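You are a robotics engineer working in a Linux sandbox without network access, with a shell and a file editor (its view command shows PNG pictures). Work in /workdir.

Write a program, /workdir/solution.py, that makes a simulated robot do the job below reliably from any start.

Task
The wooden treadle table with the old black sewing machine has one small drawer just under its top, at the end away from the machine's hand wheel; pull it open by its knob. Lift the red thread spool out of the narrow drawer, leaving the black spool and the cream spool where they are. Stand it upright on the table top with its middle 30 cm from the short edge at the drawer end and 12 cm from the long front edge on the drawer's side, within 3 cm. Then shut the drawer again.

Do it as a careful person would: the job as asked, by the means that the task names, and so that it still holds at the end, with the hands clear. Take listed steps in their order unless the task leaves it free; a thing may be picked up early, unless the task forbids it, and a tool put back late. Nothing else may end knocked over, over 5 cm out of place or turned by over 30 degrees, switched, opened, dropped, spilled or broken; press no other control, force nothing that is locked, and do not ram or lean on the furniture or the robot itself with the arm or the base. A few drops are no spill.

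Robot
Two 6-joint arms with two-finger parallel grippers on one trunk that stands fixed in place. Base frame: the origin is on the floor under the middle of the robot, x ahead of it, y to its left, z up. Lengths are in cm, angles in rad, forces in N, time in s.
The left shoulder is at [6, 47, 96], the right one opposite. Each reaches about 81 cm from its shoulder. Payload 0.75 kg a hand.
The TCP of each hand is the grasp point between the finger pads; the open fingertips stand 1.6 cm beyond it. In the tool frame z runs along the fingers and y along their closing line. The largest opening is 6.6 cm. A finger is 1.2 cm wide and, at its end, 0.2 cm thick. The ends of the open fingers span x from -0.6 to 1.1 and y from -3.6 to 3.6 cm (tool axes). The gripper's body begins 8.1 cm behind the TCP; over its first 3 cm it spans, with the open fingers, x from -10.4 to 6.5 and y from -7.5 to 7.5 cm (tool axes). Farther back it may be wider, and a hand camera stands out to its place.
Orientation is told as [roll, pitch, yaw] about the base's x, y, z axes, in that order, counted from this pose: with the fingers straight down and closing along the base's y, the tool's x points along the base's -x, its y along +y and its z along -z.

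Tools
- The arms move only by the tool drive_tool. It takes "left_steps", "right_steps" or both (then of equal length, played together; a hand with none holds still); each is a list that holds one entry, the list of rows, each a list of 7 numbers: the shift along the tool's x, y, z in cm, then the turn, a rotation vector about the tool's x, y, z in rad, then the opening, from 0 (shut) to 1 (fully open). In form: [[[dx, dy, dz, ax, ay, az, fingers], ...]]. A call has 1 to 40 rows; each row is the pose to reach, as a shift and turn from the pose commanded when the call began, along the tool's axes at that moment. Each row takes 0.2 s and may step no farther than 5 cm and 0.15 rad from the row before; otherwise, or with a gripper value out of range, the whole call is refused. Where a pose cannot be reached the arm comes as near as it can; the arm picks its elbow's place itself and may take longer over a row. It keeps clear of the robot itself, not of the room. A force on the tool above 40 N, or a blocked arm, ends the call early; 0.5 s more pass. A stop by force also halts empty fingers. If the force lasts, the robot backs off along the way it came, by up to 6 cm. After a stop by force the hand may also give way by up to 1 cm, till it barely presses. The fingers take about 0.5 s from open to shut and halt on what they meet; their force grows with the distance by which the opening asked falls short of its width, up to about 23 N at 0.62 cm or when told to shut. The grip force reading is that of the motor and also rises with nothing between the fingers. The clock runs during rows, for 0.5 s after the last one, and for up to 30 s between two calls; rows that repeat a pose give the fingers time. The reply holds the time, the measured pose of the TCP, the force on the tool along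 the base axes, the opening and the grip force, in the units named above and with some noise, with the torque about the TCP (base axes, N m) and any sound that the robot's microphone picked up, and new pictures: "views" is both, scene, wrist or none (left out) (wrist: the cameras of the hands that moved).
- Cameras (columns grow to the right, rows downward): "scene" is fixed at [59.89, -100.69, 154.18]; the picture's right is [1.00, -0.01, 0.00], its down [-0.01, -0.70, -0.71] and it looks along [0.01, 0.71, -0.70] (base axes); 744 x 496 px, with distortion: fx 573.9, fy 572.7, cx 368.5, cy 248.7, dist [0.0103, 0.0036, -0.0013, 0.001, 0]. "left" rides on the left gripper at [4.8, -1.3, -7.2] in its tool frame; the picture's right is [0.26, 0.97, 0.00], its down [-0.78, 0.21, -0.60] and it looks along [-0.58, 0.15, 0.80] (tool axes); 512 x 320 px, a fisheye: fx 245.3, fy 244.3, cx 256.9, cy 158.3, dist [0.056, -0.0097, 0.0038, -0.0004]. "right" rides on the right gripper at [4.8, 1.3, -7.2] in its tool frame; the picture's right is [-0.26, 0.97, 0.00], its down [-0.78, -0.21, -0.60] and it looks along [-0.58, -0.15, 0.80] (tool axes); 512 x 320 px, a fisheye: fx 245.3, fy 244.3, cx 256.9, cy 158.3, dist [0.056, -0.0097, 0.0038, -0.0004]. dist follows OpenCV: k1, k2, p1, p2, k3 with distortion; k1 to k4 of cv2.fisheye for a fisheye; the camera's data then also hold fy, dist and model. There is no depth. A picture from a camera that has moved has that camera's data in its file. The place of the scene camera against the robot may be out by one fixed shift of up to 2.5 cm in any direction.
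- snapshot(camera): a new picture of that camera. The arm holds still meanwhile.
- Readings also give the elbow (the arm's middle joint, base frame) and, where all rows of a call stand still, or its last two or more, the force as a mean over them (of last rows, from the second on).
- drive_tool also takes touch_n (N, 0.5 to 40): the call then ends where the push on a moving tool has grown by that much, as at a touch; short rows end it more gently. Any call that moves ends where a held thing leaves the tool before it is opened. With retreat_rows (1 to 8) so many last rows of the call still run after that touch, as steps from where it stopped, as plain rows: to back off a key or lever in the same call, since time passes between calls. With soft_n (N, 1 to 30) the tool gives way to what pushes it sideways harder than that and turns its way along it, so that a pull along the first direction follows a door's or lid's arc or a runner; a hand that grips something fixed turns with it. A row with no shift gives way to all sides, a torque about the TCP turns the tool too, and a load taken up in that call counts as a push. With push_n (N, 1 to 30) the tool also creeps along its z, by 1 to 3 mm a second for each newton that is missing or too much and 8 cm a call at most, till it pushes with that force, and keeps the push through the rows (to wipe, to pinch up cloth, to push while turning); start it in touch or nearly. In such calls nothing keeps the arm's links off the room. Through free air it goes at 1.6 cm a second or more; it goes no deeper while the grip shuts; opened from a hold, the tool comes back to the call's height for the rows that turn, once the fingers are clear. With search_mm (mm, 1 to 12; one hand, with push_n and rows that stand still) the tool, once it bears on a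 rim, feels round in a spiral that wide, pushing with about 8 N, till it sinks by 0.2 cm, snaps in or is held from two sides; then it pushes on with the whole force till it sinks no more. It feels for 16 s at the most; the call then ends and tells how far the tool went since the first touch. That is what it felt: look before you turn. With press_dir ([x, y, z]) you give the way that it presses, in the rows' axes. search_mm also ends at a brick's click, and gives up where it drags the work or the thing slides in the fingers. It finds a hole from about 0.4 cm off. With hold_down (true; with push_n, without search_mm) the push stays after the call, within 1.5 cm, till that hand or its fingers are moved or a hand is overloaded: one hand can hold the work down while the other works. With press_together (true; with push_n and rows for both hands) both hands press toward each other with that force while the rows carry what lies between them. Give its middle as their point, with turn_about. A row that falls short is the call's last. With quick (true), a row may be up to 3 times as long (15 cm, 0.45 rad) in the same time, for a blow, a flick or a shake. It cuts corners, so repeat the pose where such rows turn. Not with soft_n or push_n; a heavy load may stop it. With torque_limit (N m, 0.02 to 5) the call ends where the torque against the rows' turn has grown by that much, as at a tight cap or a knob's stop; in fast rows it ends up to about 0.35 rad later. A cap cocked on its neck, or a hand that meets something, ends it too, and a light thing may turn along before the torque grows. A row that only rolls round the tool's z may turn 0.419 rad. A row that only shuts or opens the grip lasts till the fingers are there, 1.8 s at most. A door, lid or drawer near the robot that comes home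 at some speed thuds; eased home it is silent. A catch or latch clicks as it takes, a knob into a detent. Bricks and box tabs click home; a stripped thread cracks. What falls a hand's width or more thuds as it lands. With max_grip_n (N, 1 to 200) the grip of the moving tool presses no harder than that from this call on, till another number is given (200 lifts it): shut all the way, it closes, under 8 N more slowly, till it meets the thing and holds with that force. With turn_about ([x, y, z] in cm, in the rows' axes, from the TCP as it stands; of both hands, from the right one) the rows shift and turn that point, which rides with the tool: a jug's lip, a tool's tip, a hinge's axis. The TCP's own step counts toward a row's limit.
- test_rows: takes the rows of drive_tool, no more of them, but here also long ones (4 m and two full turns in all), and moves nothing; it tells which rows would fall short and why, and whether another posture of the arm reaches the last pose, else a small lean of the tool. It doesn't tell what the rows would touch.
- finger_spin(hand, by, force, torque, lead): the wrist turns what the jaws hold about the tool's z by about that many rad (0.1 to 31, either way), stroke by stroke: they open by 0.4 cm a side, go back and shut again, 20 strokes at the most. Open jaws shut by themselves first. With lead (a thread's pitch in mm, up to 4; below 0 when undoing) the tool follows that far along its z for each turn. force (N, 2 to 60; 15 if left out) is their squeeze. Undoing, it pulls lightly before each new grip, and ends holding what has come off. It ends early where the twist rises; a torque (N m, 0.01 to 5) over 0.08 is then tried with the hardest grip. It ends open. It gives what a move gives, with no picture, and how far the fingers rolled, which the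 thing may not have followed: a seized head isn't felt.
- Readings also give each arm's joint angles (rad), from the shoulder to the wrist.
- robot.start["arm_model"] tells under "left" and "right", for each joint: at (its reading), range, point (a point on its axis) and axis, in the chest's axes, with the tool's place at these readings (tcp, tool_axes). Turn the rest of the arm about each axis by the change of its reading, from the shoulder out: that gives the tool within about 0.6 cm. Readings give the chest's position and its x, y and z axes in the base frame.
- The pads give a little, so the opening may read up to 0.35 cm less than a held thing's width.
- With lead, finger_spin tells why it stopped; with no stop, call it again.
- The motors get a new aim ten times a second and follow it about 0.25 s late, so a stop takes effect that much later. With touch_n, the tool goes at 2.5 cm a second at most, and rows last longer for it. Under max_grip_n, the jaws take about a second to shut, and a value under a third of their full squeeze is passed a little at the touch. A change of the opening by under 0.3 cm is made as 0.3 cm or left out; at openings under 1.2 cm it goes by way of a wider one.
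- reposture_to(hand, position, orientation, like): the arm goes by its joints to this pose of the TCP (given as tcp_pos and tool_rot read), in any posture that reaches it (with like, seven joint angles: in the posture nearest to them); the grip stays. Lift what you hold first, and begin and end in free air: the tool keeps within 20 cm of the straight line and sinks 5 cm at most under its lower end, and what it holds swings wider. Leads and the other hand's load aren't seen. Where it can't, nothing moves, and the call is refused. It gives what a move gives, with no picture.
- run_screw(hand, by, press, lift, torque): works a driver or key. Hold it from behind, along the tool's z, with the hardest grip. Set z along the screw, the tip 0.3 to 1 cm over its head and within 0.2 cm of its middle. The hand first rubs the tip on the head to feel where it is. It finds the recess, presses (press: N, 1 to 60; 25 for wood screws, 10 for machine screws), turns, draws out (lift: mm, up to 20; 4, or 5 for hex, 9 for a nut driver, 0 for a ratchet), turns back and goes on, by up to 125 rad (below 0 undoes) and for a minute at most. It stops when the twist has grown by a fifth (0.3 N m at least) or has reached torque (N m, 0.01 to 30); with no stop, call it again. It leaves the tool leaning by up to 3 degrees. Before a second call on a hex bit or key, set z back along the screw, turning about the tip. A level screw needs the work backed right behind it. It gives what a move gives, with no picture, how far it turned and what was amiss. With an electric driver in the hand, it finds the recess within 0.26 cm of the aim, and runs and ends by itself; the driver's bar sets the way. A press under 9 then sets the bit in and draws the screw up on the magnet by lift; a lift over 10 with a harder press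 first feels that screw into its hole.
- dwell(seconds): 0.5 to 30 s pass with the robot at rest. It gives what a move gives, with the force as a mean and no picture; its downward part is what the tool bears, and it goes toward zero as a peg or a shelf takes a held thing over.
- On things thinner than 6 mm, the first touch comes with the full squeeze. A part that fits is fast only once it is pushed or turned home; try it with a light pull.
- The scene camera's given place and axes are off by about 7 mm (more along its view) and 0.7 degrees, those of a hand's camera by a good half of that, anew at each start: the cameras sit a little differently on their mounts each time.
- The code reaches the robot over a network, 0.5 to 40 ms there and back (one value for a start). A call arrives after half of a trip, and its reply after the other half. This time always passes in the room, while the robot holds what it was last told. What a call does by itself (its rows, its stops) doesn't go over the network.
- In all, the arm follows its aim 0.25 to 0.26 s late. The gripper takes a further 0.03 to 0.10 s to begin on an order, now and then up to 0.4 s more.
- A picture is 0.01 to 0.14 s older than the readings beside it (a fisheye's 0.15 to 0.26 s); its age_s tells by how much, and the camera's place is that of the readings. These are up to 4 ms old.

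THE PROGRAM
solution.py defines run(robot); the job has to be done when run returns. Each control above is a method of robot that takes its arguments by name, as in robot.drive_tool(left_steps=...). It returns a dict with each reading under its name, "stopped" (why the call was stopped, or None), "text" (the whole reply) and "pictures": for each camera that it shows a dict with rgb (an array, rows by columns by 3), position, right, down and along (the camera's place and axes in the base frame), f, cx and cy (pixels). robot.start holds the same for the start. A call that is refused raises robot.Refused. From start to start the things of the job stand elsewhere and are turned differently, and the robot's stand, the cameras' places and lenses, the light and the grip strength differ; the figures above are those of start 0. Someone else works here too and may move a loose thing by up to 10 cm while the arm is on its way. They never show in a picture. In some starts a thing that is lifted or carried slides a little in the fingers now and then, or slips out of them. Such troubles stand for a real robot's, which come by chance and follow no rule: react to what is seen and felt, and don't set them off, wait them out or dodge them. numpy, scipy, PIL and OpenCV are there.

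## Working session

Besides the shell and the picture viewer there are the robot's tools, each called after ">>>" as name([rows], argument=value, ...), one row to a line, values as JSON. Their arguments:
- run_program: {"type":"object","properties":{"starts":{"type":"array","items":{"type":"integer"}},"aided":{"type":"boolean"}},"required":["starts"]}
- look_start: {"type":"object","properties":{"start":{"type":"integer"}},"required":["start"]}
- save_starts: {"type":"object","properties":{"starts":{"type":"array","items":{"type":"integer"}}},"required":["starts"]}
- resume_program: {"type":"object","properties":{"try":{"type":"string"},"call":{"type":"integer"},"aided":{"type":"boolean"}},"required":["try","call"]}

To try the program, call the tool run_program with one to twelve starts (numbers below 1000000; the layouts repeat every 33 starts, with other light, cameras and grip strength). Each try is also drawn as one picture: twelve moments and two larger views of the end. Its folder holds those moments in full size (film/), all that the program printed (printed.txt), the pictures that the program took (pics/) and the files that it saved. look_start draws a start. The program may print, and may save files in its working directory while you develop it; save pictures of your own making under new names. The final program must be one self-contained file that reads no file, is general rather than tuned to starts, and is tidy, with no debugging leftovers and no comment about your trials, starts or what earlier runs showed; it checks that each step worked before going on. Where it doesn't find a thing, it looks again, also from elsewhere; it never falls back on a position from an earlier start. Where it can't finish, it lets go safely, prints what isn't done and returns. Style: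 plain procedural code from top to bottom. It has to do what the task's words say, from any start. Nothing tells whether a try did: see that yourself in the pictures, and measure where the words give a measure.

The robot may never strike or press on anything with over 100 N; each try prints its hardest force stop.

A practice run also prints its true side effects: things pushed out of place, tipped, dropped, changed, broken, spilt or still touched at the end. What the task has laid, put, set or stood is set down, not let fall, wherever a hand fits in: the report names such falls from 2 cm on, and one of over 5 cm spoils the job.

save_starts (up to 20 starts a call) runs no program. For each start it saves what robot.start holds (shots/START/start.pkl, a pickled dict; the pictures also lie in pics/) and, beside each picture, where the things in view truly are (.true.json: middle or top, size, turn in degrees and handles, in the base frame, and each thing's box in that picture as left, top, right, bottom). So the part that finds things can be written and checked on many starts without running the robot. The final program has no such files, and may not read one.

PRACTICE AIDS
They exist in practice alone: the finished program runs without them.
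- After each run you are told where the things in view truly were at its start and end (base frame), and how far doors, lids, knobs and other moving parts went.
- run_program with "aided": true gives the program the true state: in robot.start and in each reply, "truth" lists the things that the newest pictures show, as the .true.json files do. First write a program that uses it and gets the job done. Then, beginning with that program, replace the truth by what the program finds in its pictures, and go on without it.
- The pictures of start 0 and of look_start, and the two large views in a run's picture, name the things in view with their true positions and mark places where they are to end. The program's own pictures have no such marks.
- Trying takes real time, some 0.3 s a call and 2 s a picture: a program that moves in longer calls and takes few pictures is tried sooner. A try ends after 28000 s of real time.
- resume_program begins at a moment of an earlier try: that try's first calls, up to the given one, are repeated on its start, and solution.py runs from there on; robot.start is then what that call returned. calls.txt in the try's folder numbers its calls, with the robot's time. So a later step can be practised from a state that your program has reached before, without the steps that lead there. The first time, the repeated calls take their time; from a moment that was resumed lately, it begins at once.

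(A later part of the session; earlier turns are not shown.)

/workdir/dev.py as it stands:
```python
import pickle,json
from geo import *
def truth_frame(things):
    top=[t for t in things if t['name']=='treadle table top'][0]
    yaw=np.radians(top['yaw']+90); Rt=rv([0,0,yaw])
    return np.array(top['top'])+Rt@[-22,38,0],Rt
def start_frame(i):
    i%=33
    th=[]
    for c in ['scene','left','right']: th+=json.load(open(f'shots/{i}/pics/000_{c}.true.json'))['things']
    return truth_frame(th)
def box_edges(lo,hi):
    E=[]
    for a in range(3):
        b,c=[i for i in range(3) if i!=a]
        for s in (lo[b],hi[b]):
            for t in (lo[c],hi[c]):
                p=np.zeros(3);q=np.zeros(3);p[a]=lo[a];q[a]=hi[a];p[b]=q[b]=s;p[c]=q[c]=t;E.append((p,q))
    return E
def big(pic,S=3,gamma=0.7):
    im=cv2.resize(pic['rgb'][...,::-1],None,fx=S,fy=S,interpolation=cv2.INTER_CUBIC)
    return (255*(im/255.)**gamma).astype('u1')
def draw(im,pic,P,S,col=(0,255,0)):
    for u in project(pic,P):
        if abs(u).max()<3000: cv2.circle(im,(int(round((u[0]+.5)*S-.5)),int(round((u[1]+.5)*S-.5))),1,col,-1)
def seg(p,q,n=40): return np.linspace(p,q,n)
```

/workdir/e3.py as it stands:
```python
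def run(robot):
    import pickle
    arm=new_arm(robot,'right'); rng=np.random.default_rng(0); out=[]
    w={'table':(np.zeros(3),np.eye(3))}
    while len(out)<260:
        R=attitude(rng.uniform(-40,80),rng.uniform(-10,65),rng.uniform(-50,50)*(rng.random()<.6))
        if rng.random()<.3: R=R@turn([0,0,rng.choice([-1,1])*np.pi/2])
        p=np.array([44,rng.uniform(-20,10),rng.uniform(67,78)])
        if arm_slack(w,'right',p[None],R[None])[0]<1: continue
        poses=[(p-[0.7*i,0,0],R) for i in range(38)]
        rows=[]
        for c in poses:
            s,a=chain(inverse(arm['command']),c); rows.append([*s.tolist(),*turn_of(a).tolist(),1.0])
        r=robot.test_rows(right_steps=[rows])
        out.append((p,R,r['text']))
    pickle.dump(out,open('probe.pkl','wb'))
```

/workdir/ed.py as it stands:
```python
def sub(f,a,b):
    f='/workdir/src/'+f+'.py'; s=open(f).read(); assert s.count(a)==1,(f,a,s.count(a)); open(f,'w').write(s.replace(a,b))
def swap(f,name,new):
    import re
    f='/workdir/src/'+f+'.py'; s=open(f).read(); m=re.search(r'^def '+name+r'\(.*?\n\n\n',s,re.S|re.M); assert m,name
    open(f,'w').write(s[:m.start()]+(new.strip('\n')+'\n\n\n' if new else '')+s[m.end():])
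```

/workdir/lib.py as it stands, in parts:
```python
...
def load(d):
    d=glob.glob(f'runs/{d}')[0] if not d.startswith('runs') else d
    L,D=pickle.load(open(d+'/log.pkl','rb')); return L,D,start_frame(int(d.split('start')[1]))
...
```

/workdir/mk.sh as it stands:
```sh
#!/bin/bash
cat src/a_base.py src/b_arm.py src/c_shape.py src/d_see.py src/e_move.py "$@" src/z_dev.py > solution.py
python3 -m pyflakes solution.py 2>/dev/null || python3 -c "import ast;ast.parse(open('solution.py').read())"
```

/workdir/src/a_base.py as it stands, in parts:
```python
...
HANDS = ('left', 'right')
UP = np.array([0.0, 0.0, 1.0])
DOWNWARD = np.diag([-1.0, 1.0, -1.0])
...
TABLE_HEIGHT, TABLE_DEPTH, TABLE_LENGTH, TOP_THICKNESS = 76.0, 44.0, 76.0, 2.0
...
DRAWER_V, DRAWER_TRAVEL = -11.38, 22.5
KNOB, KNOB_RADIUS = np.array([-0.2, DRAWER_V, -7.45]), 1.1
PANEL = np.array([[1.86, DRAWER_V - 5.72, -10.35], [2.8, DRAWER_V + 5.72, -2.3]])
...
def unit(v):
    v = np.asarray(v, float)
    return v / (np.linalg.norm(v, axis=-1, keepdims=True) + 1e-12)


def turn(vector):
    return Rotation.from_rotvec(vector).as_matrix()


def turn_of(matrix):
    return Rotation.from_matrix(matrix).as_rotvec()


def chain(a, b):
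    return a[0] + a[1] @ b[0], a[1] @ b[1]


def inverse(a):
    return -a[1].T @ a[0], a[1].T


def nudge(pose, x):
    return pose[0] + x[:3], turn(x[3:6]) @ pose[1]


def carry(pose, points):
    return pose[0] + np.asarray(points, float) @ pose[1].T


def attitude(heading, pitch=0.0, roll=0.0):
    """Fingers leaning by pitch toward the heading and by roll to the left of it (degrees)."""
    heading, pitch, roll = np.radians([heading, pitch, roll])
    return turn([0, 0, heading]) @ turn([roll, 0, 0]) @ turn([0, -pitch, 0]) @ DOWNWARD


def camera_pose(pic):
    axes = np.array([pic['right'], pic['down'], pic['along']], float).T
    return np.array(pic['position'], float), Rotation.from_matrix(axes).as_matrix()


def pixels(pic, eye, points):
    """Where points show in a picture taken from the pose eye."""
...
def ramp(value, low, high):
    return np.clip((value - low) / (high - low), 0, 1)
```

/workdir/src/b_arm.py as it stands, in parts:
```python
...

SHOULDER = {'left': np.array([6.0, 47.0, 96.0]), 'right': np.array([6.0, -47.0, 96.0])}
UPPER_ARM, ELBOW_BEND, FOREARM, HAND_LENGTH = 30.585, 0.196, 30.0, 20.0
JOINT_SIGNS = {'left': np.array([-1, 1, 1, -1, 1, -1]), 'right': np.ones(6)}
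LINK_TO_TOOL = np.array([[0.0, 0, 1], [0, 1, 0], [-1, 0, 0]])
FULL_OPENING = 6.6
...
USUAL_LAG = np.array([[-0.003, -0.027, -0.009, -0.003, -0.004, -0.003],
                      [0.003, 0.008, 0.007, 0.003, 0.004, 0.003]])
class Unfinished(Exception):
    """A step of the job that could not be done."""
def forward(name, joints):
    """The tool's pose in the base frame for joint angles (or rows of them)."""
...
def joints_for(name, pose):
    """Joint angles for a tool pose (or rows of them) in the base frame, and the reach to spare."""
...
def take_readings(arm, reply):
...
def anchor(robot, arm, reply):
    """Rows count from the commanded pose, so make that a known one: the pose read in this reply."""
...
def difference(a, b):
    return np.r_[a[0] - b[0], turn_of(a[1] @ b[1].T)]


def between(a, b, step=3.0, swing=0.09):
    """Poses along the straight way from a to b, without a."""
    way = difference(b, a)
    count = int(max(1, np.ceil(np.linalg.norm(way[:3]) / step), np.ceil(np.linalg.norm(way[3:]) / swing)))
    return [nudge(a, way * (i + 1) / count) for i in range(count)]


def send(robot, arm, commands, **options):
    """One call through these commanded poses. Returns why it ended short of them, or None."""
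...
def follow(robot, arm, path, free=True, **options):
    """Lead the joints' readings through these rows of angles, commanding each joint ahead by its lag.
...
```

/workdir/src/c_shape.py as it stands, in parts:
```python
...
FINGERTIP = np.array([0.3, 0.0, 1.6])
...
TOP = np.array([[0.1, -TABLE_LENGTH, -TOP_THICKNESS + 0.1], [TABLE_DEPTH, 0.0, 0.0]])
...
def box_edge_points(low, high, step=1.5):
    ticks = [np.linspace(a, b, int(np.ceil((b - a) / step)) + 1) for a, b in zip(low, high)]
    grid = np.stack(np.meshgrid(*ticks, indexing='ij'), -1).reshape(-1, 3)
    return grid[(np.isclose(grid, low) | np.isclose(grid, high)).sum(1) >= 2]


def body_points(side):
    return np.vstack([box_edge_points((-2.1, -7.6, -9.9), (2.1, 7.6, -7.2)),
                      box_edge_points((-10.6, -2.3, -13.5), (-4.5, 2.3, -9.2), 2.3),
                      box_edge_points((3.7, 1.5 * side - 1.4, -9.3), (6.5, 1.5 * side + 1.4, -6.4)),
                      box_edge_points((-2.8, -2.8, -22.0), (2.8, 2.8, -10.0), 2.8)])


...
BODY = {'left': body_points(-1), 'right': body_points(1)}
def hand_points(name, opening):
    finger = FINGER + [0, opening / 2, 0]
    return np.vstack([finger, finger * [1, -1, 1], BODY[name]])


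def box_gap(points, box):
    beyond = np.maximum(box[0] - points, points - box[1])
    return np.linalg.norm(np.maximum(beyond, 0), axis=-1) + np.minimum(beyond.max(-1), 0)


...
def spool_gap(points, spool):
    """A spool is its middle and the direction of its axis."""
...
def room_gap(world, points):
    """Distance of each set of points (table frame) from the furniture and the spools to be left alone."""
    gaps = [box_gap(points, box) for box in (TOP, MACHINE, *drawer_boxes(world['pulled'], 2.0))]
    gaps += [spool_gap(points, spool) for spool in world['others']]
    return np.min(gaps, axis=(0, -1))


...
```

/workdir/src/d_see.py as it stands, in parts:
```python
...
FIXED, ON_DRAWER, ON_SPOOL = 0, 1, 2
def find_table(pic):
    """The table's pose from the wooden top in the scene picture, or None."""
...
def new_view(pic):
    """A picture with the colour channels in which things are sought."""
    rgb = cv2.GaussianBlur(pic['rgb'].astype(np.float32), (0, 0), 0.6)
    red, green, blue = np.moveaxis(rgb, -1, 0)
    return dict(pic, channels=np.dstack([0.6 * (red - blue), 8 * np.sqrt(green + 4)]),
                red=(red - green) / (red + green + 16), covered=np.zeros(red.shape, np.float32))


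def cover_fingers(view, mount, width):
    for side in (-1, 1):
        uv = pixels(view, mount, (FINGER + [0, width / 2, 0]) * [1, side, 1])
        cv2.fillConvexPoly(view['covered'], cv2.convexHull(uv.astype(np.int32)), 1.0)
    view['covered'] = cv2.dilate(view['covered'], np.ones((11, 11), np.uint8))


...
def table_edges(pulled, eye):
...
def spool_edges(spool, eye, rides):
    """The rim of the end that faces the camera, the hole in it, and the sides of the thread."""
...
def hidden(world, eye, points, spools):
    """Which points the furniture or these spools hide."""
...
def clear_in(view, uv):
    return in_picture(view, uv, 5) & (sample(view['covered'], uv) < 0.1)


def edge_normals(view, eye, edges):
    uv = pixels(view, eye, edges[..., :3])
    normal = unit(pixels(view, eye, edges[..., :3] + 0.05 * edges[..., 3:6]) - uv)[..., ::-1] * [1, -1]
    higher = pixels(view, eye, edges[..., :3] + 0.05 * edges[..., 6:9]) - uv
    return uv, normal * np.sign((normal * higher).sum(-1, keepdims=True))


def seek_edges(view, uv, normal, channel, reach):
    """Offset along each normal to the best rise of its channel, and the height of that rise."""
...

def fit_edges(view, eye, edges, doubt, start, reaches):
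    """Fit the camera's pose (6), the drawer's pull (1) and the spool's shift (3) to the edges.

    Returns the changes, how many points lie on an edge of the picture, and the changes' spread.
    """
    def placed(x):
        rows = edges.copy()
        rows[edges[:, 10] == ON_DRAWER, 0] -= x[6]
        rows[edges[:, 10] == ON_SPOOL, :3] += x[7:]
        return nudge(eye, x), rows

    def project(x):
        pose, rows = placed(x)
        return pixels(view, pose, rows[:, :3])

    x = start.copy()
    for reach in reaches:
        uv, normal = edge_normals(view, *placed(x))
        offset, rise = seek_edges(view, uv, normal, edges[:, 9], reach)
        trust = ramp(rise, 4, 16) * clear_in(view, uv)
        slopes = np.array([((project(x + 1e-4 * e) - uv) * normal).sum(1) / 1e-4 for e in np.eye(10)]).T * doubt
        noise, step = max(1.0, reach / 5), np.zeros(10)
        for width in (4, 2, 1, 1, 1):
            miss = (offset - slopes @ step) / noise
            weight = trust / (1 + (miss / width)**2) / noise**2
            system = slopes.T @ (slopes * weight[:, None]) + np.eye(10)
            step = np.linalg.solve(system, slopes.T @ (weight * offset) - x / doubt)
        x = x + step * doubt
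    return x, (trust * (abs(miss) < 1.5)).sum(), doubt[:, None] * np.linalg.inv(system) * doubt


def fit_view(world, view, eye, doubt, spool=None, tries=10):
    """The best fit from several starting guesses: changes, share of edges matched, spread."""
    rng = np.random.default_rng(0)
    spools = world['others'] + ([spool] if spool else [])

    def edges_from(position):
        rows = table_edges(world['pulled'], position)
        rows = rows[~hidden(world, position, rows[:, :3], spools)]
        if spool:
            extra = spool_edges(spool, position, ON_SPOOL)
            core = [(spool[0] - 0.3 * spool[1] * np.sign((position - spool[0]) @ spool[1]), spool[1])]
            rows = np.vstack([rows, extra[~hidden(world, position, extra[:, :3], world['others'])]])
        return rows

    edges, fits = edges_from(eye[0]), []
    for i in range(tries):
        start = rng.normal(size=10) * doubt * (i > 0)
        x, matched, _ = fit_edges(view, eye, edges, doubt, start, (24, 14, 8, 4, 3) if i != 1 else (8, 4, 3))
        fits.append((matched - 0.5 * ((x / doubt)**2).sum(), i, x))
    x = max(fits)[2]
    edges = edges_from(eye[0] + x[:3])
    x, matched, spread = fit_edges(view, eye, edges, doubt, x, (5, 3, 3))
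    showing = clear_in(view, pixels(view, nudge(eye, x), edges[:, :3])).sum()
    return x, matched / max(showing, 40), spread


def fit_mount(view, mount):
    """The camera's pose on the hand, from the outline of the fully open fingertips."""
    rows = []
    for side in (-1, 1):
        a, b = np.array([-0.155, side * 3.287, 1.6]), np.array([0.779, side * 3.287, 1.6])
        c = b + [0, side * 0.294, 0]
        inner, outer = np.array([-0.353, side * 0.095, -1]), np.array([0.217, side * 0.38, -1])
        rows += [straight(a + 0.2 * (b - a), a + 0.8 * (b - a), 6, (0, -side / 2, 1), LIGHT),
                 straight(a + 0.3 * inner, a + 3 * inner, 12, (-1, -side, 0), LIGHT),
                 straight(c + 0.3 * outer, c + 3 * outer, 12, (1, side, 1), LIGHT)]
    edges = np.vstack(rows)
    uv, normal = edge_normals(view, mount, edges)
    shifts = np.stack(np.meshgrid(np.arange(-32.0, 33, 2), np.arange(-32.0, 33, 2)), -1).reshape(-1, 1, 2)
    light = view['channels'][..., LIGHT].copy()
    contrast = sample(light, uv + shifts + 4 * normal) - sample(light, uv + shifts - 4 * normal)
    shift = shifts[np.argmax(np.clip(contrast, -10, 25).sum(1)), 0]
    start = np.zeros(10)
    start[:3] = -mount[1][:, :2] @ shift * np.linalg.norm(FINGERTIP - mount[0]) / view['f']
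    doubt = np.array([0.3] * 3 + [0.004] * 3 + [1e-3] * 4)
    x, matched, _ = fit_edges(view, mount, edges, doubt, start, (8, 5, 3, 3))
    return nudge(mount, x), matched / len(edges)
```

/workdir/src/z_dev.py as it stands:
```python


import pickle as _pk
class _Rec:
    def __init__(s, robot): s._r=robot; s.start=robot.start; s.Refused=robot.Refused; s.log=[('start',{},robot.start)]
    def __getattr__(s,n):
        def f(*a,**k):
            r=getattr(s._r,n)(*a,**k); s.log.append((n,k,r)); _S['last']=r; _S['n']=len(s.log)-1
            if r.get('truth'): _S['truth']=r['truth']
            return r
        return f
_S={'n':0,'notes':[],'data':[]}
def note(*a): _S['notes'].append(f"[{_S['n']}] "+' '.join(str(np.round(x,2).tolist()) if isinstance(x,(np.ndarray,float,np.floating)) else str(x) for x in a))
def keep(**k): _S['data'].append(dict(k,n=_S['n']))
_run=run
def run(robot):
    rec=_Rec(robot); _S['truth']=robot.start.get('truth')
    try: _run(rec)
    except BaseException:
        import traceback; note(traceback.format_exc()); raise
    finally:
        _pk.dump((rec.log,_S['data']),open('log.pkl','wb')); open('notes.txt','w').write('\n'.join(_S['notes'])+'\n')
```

```bash
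cd /workdir && python3 - <<'EOF'
from ed import *
sub('c_shape',"""SHOULDER = {'left': np.array([6.0, 47.0, 96.0]), 'right': np.array([6.0, -47.0, 96.0])}
UPPER_ARM, FOREARM, HAND_LENGTH = 30.58, 30.0, 20.0
PLATFORM = np.array([[-25.0, -60.5, 78.0], [18.5, 60.5, 83.6]])""","PLATFORM = np.array([[-25.0, -60.5, 78.0], [18.0, 60.5, 83.6]])")
sub('c_shape',"""                      box_edge_points((-2.8, -2.8, -22.0), (2.8, 2.8, -10.0), 2.8)])""","""                      box_edge_points((-2.6, -2.6, -22.0), (2.6, 2.6, -10.0), 2.6)])""")
sub('c_shape',"""    gaps += [spool_gap(points, spool) for spool in world['others']]
""","""    gaps += [spool_gap(points, spool) for spool in world['others']]
    gaps.append(np.linalg.norm(points - KNOB + [world['pulled'], 0, 0], axis=-1) - KNOB_RADIUS)
""")
swap('c_shape','arm_slack','''
def spread_out(poses, points):
    """Points of the tool at each of these stacked poses."""
    return poses[0][:, None] + points @ np.swapaxes(poses[1], 1, 2)


def platform_gap(name, joints):
    """How far the hand and the forearm are from the robot's own platform."""
    poses = forward(name, joints)
    wrist = poses[0] - HAND_LENGTH * poses[1][..., 2]
    forearm = forward(name, joints * [1, 1, 1, 0, 0, 0])[1][..., 2]
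    gaps = [box_gap(wrist - back * forearm, PLATFORM) - radius for back, radius in ((0, 3.0), (4, 3.2), (8, 4.2))]
    return np.min([box_gap(spread_out(poses, BODY[name]), PLATFORM).min(-1), *gaps], axis=0)


def joint_slack(joints):
    """How far joint angles are from their ends and from a stretched elbow or wrist, roughly in cm."""
    _, shoulder, elbow, twist, bend, spin = joints.T
    return np.min([15 * (1.2 - shoulder), 6 * (elbow - 0.4), 10 * (bend - 0.17), 10 * (2.17 - bend),
                   6 * (3.0 - abs(twist)), 6 * (3.0 - abs(spin))], axis=0)
''')
swap('d_see','fit_edges','''
def fit_edges(view, eye, edges, doubt, start, reaches):
    """Fit the camera's pose (6), the drawer's pull (1) and the spool's shift (3) to the edges.

    The changes are doubt @ z, where z is expected within one of zero.
    Returns z, how many points lie on an edge of the picture, and the covariance of z.
    """
    def placed(z):
        x, rows = doubt @ z, edges.copy()
        rows[edges[:, 10] == ON_DRAWER, 0] -= x[6]
        rows[edges[:, 10] == ON_SPOOL, :3] += x[7:]
        return nudge(eye, x), rows

    def project(z):
        pose, rows = placed(z)
        return pixels(view, pose, rows[:, :3])

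    z = start
    for reach in reaches:
        uv, normal = edge_normals(view, *placed(z))
        offset, rise = seek_edges(view, uv, normal, edges[:, 9], reach)
        trust = ramp(rise, 4, 16) * clear_in(view, uv)
        slopes = np.array([((project(z + 1e-3 * e) - uv) * normal).sum(1) / 1e-3 for e in np.eye(10)]).T
        noise, step = max(1.0, reach / 5), np.zeros(10)
        for width in (4, 2, 1, 1, 1):
            miss = (offset - slopes @ step) / noise
            weight = trust / (1 + (miss / width)**2) / (1.5 * noise)**2
            system = slopes.T @ (slopes * weight[:, None]) + np.eye(10)
            step = np.linalg.solve(system, slopes.T @ (weight * offset) - z)
        z = z + step
    return z, (trust * (abs(miss) < 1.5)).sum(), np.linalg.inv(system)
''')
swap('d_see','fit_view','''
def fit_view(world, view, eye, covariance, spool=None, tries=10):
    """The best fit from several starting guesses: the changes, the share of edges matched, the covariance."""
    rng, doubt = np.random.default_rng(0), np.linalg.cholesky(covariance)

    def edges_from(position):
        rows = table_edges(world['pulled'], position)
        rows = rows[~hidden(world, position, rows[:, :3], world['others'] + ([spool] if spool else []))]
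        if spool:
            extra = spool_edges(spool, position, ON_SPOOL)
            rows = np.vstack([rows, extra[~hidden(world, position, extra[:, :3], world['others'])]])
        return rows

    edges, fits = edges_from(eye[0]), []
    for i in range(tries):
        start = rng.normal(size=10) * (i > 1)
        z, matched, _ = fit_edges(view, eye, edges, doubt, start, (24, 14, 8, 4, 3) if i % 2 else (10, 5, 3))
        fits.append((matched - z @ z / 2, i, z))
    z = max(fits)[2]
    edges = edges_from(eye[0] + (doubt @ z)[:3])
    z, matched, spread = fit_edges(view, eye, edges, doubt, z, (5, 3, 3))
    showing = clear_in(view, pixels(view, nudge(eye, doubt @ z), edges[:, :3])).sum()
    return doubt @ z, matched / max(showing, 30), doubt @ spread @ doubt.T
''')
sub('d_see',"""    start = np.zeros(10)
    start[:3] = -mount[1][:, :2] @ shift * np.linalg.norm(FINGERTIP - mount[0]) / view['f']
    doubt = np.array([0.3] * 3 + [0.004] * 3 + [1e-3] * 4)
    x, matched, _ = fit_edges(view, mount, edges, doubt, start, (8, 5, 3, 3))
    return nudge(mount, x), matched / len(edges)""","""    doubt, start = np.array([0.4] * 3 + [0.004] * 3 + [1e-3] * 4), np.zeros(10)
    start[:3] = -mount[1][:, :2] @ shift * np.linalg.norm(FINGERTIP - mount[0]) / view['f']
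    z = fit_edges(view, mount, edges, np.diag(doubt), start / doubt, (8, 5, 3, 3))[0]
    return nudge(mount, doubt * z)""")
EOF
cat > src/e_move.py <<'EOF'
# ---------------------------------------------------------------- knowing where the hands are

# What the looks estimate: the table's place and heading, the drawer's pull, and each arm's joint offsets.
PULL, OFFSETS = 4, {'left': slice(5, 11), 'right': slice(11, 17)}
FIRST_DOUBT = np.array([2.5, 2.5, 0.3, 0.012, 0.1] + [0.02, 0.018, 0.025, 0.04, 0.035, 0.035] * 2)


def new_arm(robot, name):
    arm = {'name': name, 'lag': USUAL_LAG.copy(), 'opening': FULL_OPENING, 'rest': np.zeros(6)}
    pic = robot.start['pictures'][name]
    take_readings(arm, robot.start)
    arm['mount'] = arm['given mount'] = chain(inverse(arm['read']), camera_pose(pic))
    arm['brightest'] = new_view(pic)['channels']
    anchor(robot, arm, robot.start)
    return arm


def table_pose(state):
    return state[:3], turn(state[3] * UP)


def modelled_pose(state, name, joints):
    table, (position, axes) = table_pose(state), forward(name, joints + state[OFFSETS[name]])
    return (position - table[0]) @ table[1], table[1].T @ axes


def pose_at(world, arm, joints):
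    """Where the tool truly is in the table's frame at these readings; 'rest' is what the model leaves over."""
    return nudge(modelled_pose(world['state'], arm['name'], joints), arm['rest'])


def tool_pose(world, arm):
    return pose_at(world, arm, arm['joints'])


def readings_for(world, arm, poses):
    """The joint readings at which the tool has these stacked poses."""
    table, (positions, axes) = table_pose(world['state']), nudge(poses, -arm['rest'])
    joints, spare = joints_for(arm['name'], (carry(table, positions), table[1] @ axes))
    joints[:, 2] += 0.05 * np.minimum(spare - 0.3, 0)
    return joints - world['state'][OFFSETS[arm['name']]]


def set_pull(world, pulled, doubt):
    world['pulled'] = world['state'][PULL] = float(np.clip(pulled, 0, DRAWER_TRAVEL))
    world['covariance'][PULL, :] = world['covariance'][:, PULL] = 0
    world['covariance'][PULL, PULL] = doubt**2


def look(robot, world, arm, spool=None, spool_doubt=(0.4, 0.4, 0.01)):
    """Fit a picture from the hand to the furniture, and learn from it where things are.

    Returns the view, with the camera's pose and the spool as found, or None if the picture does not fit.
    """
    name, state = arm['name'], world['state']
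    view = new_view(robot.snapshot(camera=name)['pictures'][name])
    if arm['width'] > FULL_OPENING - 0.03:
        # The fingers are dark, so their outline is clearest in the brightest of all such pictures.
        arm['brightest'] = np.maximum(arm['brightest'], view['channels'])
        arm['mount'] = fit_mount(dict(view, channels=arm['brightest']), arm['given mount'])
    cover_fingers(view, arm['mount'], arm['width'])

    def eye_at(guess):
        return chain(modelled_pose(guess, name, arm['joints']), arm['mount'])

    eye, covariance = eye_at(state), world['covariance']
    covariance[OFFSETS[name], OFFSETS[name]] += 0.002**2 * np.eye(6)
    slopes = np.array([np.r_[difference(eye_at(state + 1e-4 * e), eye) / 1e-4, e[PULL]] for e in np.eye(len(state))]).T
    expected = np.diag(np.square([0.2] * 3 + [0.008] * 3 + [1e-3, *spool_doubt]))
    expected[:7, :7] += slopes @ covariance @ slopes.T
    x, share, spread = fit_view(world, view, eye, expected, spool, 12 if expected[0, 0] < 1 else 50)
    note('look', name, 'x', x * [1, 1, 1, 57, 57, 57, 1, 1, 1, 1], 'share', share, 'sd', np.sqrt(np.diag(spread))[:3], 'pulled', world['pulled'] + x[6], 'chi', x @ np.linalg.solve(expected, x))  # DEV
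    keep(kind='look', hand=name, eye=nudge(eye, x), mount=arm['mount'], share=share, pulled=world['pulled'] + x[6], read=arm['read'], joints=arm['joints'], spread=spread, width=arm['width'], others=list(world['others']), spool=spool and (spool[0] + x[7:], spool[1]), state=state.copy(), covariance=covariance.copy(), prior=eye)  # DEV
    if share < 0.45:
        return None
    gain = covariance @ slopes.T @ np.linalg.inv(expected[:7, :7])
    state += gain @ x[:7]
    covariance -= gain @ (expected - spread)[:7, :7] @ gain.T
    world['pulled'] = state[PULL]
    view['eye'], view['spool'] = nudge(eye, x), spool and (spool[0] + x[7:], spool[1])
    arm['rest'] = difference(chain(view['eye'], inverse(arm['mount'])), modelled_pose(state, name, arm['joints']))
    return view


# ---------------------------------------------------------------- moving about the table

def shifted(pose, shift):
    return pose[0] + shift, pose[1]


def raised(pose, height):
    return shifted(pose, max(height - pose[0][2], 0) * UP)


def placing(point, axes, target):
    """The tool pose with these axes that has this point of the tool at the target."""
    return np.asarray(target, float) - axes @ point, axes


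def stack(poses):
    return np.array([pose[0] for pose in poses]), np.array([pose[1] for pose in poses])


def way_through(start, stops, step=3.0):
    poses = []
    for stop in stops:
        poses += between(poses[-1] if poses else start, stop, step)
    return stack(poses)


def go(robot, world, arm, stops, step=3.0, **options):
    """Move the tool along straight lines through these poses."""
    return follow(robot, arm, readings_for(world, arm, way_through(tool_pose(world, arm), stops, step)), **options)


def settle(robot, world, arm, pose, within=0.15, tries=3, **options):
    for _ in range(tries):
        if np.linalg.norm(difference(pose, tool_pose(world, arm)) * [1, 1, 1, 8, 8, 8]) < within:
            break
        if go(robot, world, arm, [pose], 1.0, **options):
            break


def set_fingers(robot, arm, opening, **options):
    arm['opening'] = opening
    send(robot, arm, [arm['command']] * 3, **options)


def relax(robot, arm):
    """Stop pressing: command the pose that the tool has."""
    arm['lead'] = arm['lag'].mean(0)
    send(robot, arm, between(arm['command'], forward(arm['name'], arm['joints'] + arm['lead']), 1.0))


def arm_room(world, arm, joints):
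    """For each row of readings, the room to the platform and the joints' slack."""
    true = joints + world['state'][OFFSETS[arm['name']]]
    return np.minimum(platform_gap(arm['name'], joints), platform_gap(arm['name'], true)), joint_slack(joints)


def arm_ease(world, arm, poses):
    """One when the arm has just enough room at each of these stacked poses, more when it has more."""
    platform, slack = arm_room(world, arm, readings_for(world, arm, poses))
    return np.minimum(platform / 1.5, slack / 1.2)


def with_red(world):
    return dict(world, others=world['others'] + ([world['red']] if world['red'] else []))


def travel(robot, world, arm, goal):
    """Bring the empty hand to the goal: by its joints, and high enough to pass over what is in the way."""
    points = hand_points(arm['name'], arm['opening'])
    for _ in range(3):
        here, ways = tool_pose(world, arm), []
        for height in (-10, -2, 1, 4, 8, 14, 20):
            for aside in (0, 4):
                a, b = [shifted(raised(pose, height), [aside * (pose[0][0] < -12), 0, 0]) for pose in (here, goal)]
                rise = readings_for(world, arm, way_through(here, [raised(here, min(height, 1)), a], 2.0))
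                sink = readings_for(world, arm, way_through(goal, [raised(goal, min(height, 1)), b], 2.0))[::-1]
                count = 1 + int(max(np.linalg.norm(a[0] - b[0]) / 2.5, abs(rise[-1] - sink[0]).max() / 0.11))
                path = np.vstack([arm['joints'], rise, np.linspace(rise[-1], sink[0], count + 1)[1:-1], sink,
                                  readings_for(world, arm, stack([goal]))])
                path = path[np.r_[True, abs(np.diff(path, axis=0)).max(1) > 1e-4]]
                gap = room_gap(with_red(world), spread_out(pose_at(world, arm, path), points))
                lack = sum(max(min(wanted, room[0], room[-1]) - room.min(), 0)
                           for wanted, room in zip((2.5, 3.0, 1.0), (gap, *arm_room(world, arm, path))))
                ways.append((lack + 0.01 * len(path), len(ways), path))
        stopped = follow(robot, arm, min(ways)[2])
        note('travel', arm['name'], goal[0], min(ways)[:2], 'miss', difference(goal, tool_pose(world, arm)), stopped or '')  # DEV
        if not stopped:
            return
    raise Unfinished('the arm was stopped on its way: ' + stopped)


def park(robot, arm):
    name, (position, axes) = arm['name'], arm['read']
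    above = np.r_[position[:2], max(position[2], TABLE_HEIGHT + 16)], axes
    rise = joints_for(name, way_through(arm['read'], [above]))[0]
    parked = joints_for(name, (np.array([32, 40 if name == 'left' else -40, 106.0]), DOWNWARD))[0]
    count = 2 + int(abs(parked - rise[-1]).max() / 0.09)
    follow(robot, arm, np.vstack([rise, np.linspace(rise[-1], parked, count)]))


def best_stand(world, arm, tip, choices):
    """The first of these attitudes that leaves good room with the fingertips at tip."""
    poses = [placing(FINGERTIP, attitude(*choice), tip) for choice in choices]
    gap = room_gap(with_red(world), spread_out(stack(poses), hand_points(arm['name'], FULL_OPENING)))
    ease = np.minimum(gap / 1.2, arm_ease(world, arm, stack(poses)))
    return poses[np.argmax(np.minimum(ease, 1.5) - 0.002 * np.arange(len(poses)))]


def take_bearings(robot, world, arm):
    """Look at the table's corner from well above, from two sides."""
    arm['opening'], fits = FULL_OPENING, 0
    for tip, headings in (((-9, -14, 16), (0, -20, 20)), ((-7, -10, 11), (30, 20, 40)), ((-13, -22, 20), (0, 20))):
        choices = [(heading, pitch, roll) for roll in (0, 15, -15, 30, -30, 45, -45)
                   for heading in headings for pitch in (15, 25, 5)]
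        travel(robot, world, arm, best_stand(world, arm, tip, choices))
        fits += look(robot, world, arm) is not None
        if fits == 2:
            return
    if not fits:
        raise Unfinished("the table was not found in the hand's pictures")


def use_arm(robot, world, name):
    """Make this the working arm, with the other one out of its way."""
    arms = world['arms']
    if world['working'] != name:
        park(robot, arms['left' if name == 'right' else 'right'])
        world['working'] = name
        take_bearings(robot, world, arms[name])
    return arms[name]


def locate_table(robot, world):
    pic = robot.start['pictures']['scene']
    for attempt in range(2):
        rough = find_table(pic)
        if rough:
            eye = chain(inverse(rough), camera_pose(pic))
            doubt = np.array([3, 3, 1.5, 0.012, 0.012, 0.025] + [0.01] * 4)
            x, share, _ = fit_view(world, new_view(pic), eye, np.diag(doubt**2), tries=30)
            if share > 0.55 or (attempt and share > 0.3):
                origin, axes = chain(camera_pose(pic), inverse(nudge(eye, x)))
                world['state'][:4] = *origin[:2], TABLE_HEIGHT, turn_of(axes)[2]
                return
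        for arm in world['arms'].values():
            park(robot, arm)
        pic = robot.snapshot(camera='scene')['pictures']['scene']
    raise Unfinished('the table was not found')


def approach(robot, world, arm, stand, **options):
    """Go to this pose and look, till the hand is about where it is meant to be."""
    travel(robot, world, arm, stand)
    for _ in range(3):
        view = look(robot, world, arm, **options)
        if not view or np.linalg.norm(stand[0] - tool_pose(world, arm)[0]) < 0.9:
            break
        settle(robot, world, arm, stand, tries=1)
    return view


# ---------------------------------------------------------------- the drawer

KNOB_GRIP = np.array([0.3, 0.0, 0.5])


def knob_pose(axes, pulled):
    return placing(KNOB_GRIP, axes, KNOB - [pulled, 0, 0])


def knob_stand(axes, pulled):
    """Where the hand comes to the knob from. Near the robot there is no room in front of the drawer."""
    back = axes[:, 2] * [np.interp(pulled, (14, 20), (1, 0.2)), 1, 1]
    return shifted(knob_pose(axes, pulled), -5.5 * unit(back))


def plan_slide(world, target, names):
    """The hand and attitude that take the knob farthest toward the target, and how far."""
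    stations, best = np.linspace(world['pulled'], target, 10), (-np.inf,)
    for name in names:
        points = hand_points(name, 4.6)
        for pitch in range(15, 51, 5):
            for roll in range(-54, 55, 9):
                axes = attitude(0, pitch, roll)
                poses = stack([place(axes, pulled) for place in (knob_pose, knob_stand) for pulled in stations])
                hand = spread_out(poses, points)
                ease = np.minimum(box_gap(hand, TOP).min(1) / 1.2, arm_ease(world, world['arms'][name], poses))
                ease = np.minimum(ease, box_gap(hand[0], PANEL - [stations[0], 0, 0]).min() / 0.5)
                ease = np.minimum(np.minimum.accumulate(ease[:10]), np.minimum(ease[10:], ease[10]))
                merit = np.arange(10) / 9 + 3 * np.minimum(ease - 1, 0) + 0.15 * np.minimum(ease, 2)
                merit += 0.2 * (name == world['working']) - 0.001 * abs(roll) + 0.3 * (stations == target)
                far = 2 + np.argmax(merit[2:])
                if merit[far] > best[0]:
                    best = merit[far], name, axes, stations[far], (pitch, roll, round(float(ease[far]), 2))
    note('slide plan', best[1], best[3], best[4])  # DEV
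    return best[1:4]


def draw_knob(robot, world, arm, far, to_stop):
    """Slide the drawer by its held knob, easing it against its stop if that is the aim."""
    held, start = tool_pose(world, arm), world['pulled']
    way, length = np.sign(far - start), abs(far - start)
    aims = [(0.8, 0.3, {}), (max(length - 2.0, 1.0), 0.8, {})]
    aims.append((length + 2.0, 0.25, {'touch_n': 9}) if to_stop else (length, 0.3, {}))
    for aim, step, options in aims:
        stopped = go(robot, world, arm, [shifted(held, [-way * aim, 0, 0])], step, free=False, **options)
        done = way * (held[0] - tool_pose(world, arm)[0])[0]
        note('  slid', aim, done, arm['width'], arm['force'], stopped or '')  # DEV
        if stopped or arm['width'] < KNOB_RADIUS:
            break
    if arm['width'] < KNOB_RADIUS:
        set_pull(world, start + way * done / 2, 1 + done / 3)
    elif to_stop and done > length - 0.6:
        set_pull(world, far, 0.15)
    else:
        set_pull(world, start + way * done, 0.4)
    relax(robot, arm)


def slide_drawer(robot, world, target):
    """One go at the knob toward the target."""
    name = plan_slide(world, target, HANDS)[0]
    arm = use_arm(robot, world, name)
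    _, axes, far = plan_slide(world, target, [name])
    arm['opening'] = FULL_OPENING
    if not approach(robot, world, arm, knob_stand(axes, world['pulled'])):
        take_bearings(robot, world, arm)
        return
    arm['opening'] = 4.6
    grip = knob_pose(axes, world['pulled'])
    go(robot, world, arm, [shifted(grip, 0.25 * (knob_stand(axes, world['pulled'])[0] - grip[0]))], 1.0)
    settle(robot, world, arm, grip, 0.25)
    note('at knob', difference(tool_pose(world, arm), grip))  # DEV
    set_fingers(robot, arm, 0.0)
    note('knob', arm['width'], difference(tool_pose(world, arm), grip))  # DEV
    if abs(arm['width'] - 2 * KNOB_RADIUS) < 0.7:
        draw_knob(robot, world, arm, far, far == target)
    set_fingers(robot, arm, 4.6)
    go(robot, world, arm, [knob_stand(axes, world['pulled'])], 1.5)
    set_fingers(robot, arm, FULL_OPENING)
    look(robot, world, arm)


EOF
cat > e2.py <<'EOF'
def run(robot):
    world = {'pulled': 0.0, 'others': [], 'red': None, 'working': None,
             'state': np.zeros(len(FIRST_DOUBT)), 'covariance': np.diag(FIRST_DOUBT**2)}
    world['arms'] = {name: new_arm(robot, name) for name in HANDS}
    locate_table(robot, world)
    try:
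        for _ in range(4):
            if world["pulled"] < 22: slide_drawer(robot, world, DRAWER_TRAVEL)
        arm = world['arms'][world['working']]
        for tip, pitches in (((-13, DRAWER_V, 3), (10, 5, 0)), ((-6, DRAWER_V, -1.0), (40, 35, 30))):
            travel(robot, world, arm, best_stand(world, arm, tip, [(0, p, r) for r in (0, 10, -10, 20, -20) for p in pitches]))
            look(robot, world, arm)
        note(arm['name'], arm['lag']*1000)
    except Unfinished as e: note('UNFINISHED', e)
EOF
./mk.sh e2.py; python3 - <<'EOF'
from lib import *
import re
P=pickle.load(open('runs/011_start0/probe.pkl','rb')); lim=[]
for p,R,t in P:
    m=re.search(r"row (\d+): ([^;)]*)",t)
    if m and 'body' in m[2] and int(m[1])>2: lim.append((p-[0.7*(int(m[1])-1.5),0,0],R))
pos=np.array([l[0] for l in lim]); R=np.array([l[1] for l in lim]); q=joints_for('right',(pos,R))[0]
print(np.percentile(platform_gap('right',q),[0,5,25,50,75,95,100]))
EOF
```

```text
[-1.98 -1.46 -1.01 -0.65 -0.28  0.53  1.62]
```

>>> run_program(starts=[7,12,14,18], aided=true)

```text
start 7: the program ran to its end; ended at 109 s after 68 calls; force stops 0; side effects: old spool was dragged, not carried; picture: runs/012_start7/film.png
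truly, at the start (base frame, cm): treadle table drawer middle [59.1, 10.8, 68.4], slid to 0.0 (shut 0.0, open 22.5); treadle table top top [75.5, -11.5, 76.0], turned -70.0 degrees
truly, at the end (base frame, cm): treadle table drawer middle [39.8, 3.8, 68.4], slid to 20.54 (shut 0.0, open 22.5); thread spool middle [36.6, 1.9, 69.2], turned -25.0 degrees; treadle table top top [75.5, -11.5, 76.0], turned -70.0 degrees; thread spool middle [43.1, 1.9, 69.2], turned -89.0 degrees; thread spool middle [54.4, 6.0, 69.2], turned -89.0 degrees
truly, parts that move: treadle table drawer slides from 0 (shut) to 225 (open) mm: 0 at the start, 0 to 209.3 on the way, 205.4 at the end

start 12: the program ran to its end; ended at 96 s after 63 calls; force stops 0; side effects: old spool was dragged, not carried; picture: runs/012_start12/film.png
truly, at the start (base frame, cm): treadle table drawer middle [59.1, 5.8, 68.4], slid to 0.0 (shut 0.0, open 22.5); treadle table top top [75.5, -16.5, 76.0], turned -70.0 degrees
truly, at the end (base frame, cm): treadle table drawer middle [39.5, -1.3, 68.4], slid to 20.85 (shut 0.0, open 22.5); thread spool middle [51.9, 6.2, 69.2], turned -115.0 degrees; treadle table top top [75.5, -16.5, 76.0], turned -70.0 degrees; thread spool middle [41.9, -3.2, 69.2], turned -90.0 degrees; thread spool middle [53.2, 0.9, 69.2], turned -90.0 degrees
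truly, parts that move: treadle table drawer slides from 0 (shut) to 225 (open) mm: 0 at the start, 0 to 208.6 on the way, 208.5 at the end

start 14: the program ran to its end; ended at 86 s after 55 calls; force stops 0; side effects: old spool was dragged, not carried; picture: runs/012_start14/film.png
truly, at the start (base frame, cm): treadle table drawer middle [60.1, -2.3, 68.4], slid to 0.0 (shut 0.0, open 22.5); treadle table top top [55.9, -29.7, 76.0], turned -115.0 degrees
truly, at the end (base frame, cm): treadle table drawer middle [39.7, 7.2, 68.4], slid to 22.5 (shut 0.0, open 22.5); thread spool middle [48.4, 3.8, 69.2], turned 177.0 degrees; treadle table top top [55.9, -29.7, 76.0], turned -115.0 degrees; thread spool middle [40.9, 3.5, 69.2], turned -134.0 degrees; thread spool middle [51.7, -1.6, 69.2], turned -134.0 degrees; old sewing machine hand wheel middle [56.9, -54.6, 89.2], turned to -0.0 degrees (shut 0.0, open 360.0)
truly, parts that move: treadle table drawer slides from 0 (shut) to 225 (open) mm: 0 at the start, 0 to 225 on the way, 225 at the end; old sewing machine hand wheel turns from 0 (shut) to 360 (open) degrees: -0 at the start, -0 to -0 on the way, -0 at the end

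start 18: the program ran to its end; ended at 85 s after 45 calls; force stops 0; side effects: old spool was dragged, not carried; picture: runs/012_start18/film.png
truly, at the start (base frame, cm): treadle table drawer middle [60.1, 4.7, 68.4], slid to 0.0 (shut 0.0, open 22.5); treadle table top top [55.9, -22.6, 76.0], turned -115.0 degrees
truly, at the end (base frame, cm): treadle table drawer middle [53.8, 7.7, 68.4], slid to 6.94 (shut 0.0, open 22.5); thread spool middle [51.6, 10.9, 69.2], turned 102.0 degrees; treadle table top top [55.9, -22.6, 76.0], turned -115.0 degrees; thread spool middle [46.4, 7.9, 69.2], turned -135.0 degrees; thread spool middle [57.3, 2.8, 69.2], turned -135.0 degrees; old sewing machine hand wheel middle [56.9, -47.6, 89.2], turned to -0.0 degrees (shut 0.0, open 360.0)
truly, parts that move: treadle table drawer slides from 0 (shut) to 225 (open) mm: 0 at the start, 0 to 70.8 on the way, 69.4 at the end; old sewing machine hand wheel turns from 0 (shut) to 360 (open) degrees: -0 at the start, -0 to -0 on the way, -0 at the end
```

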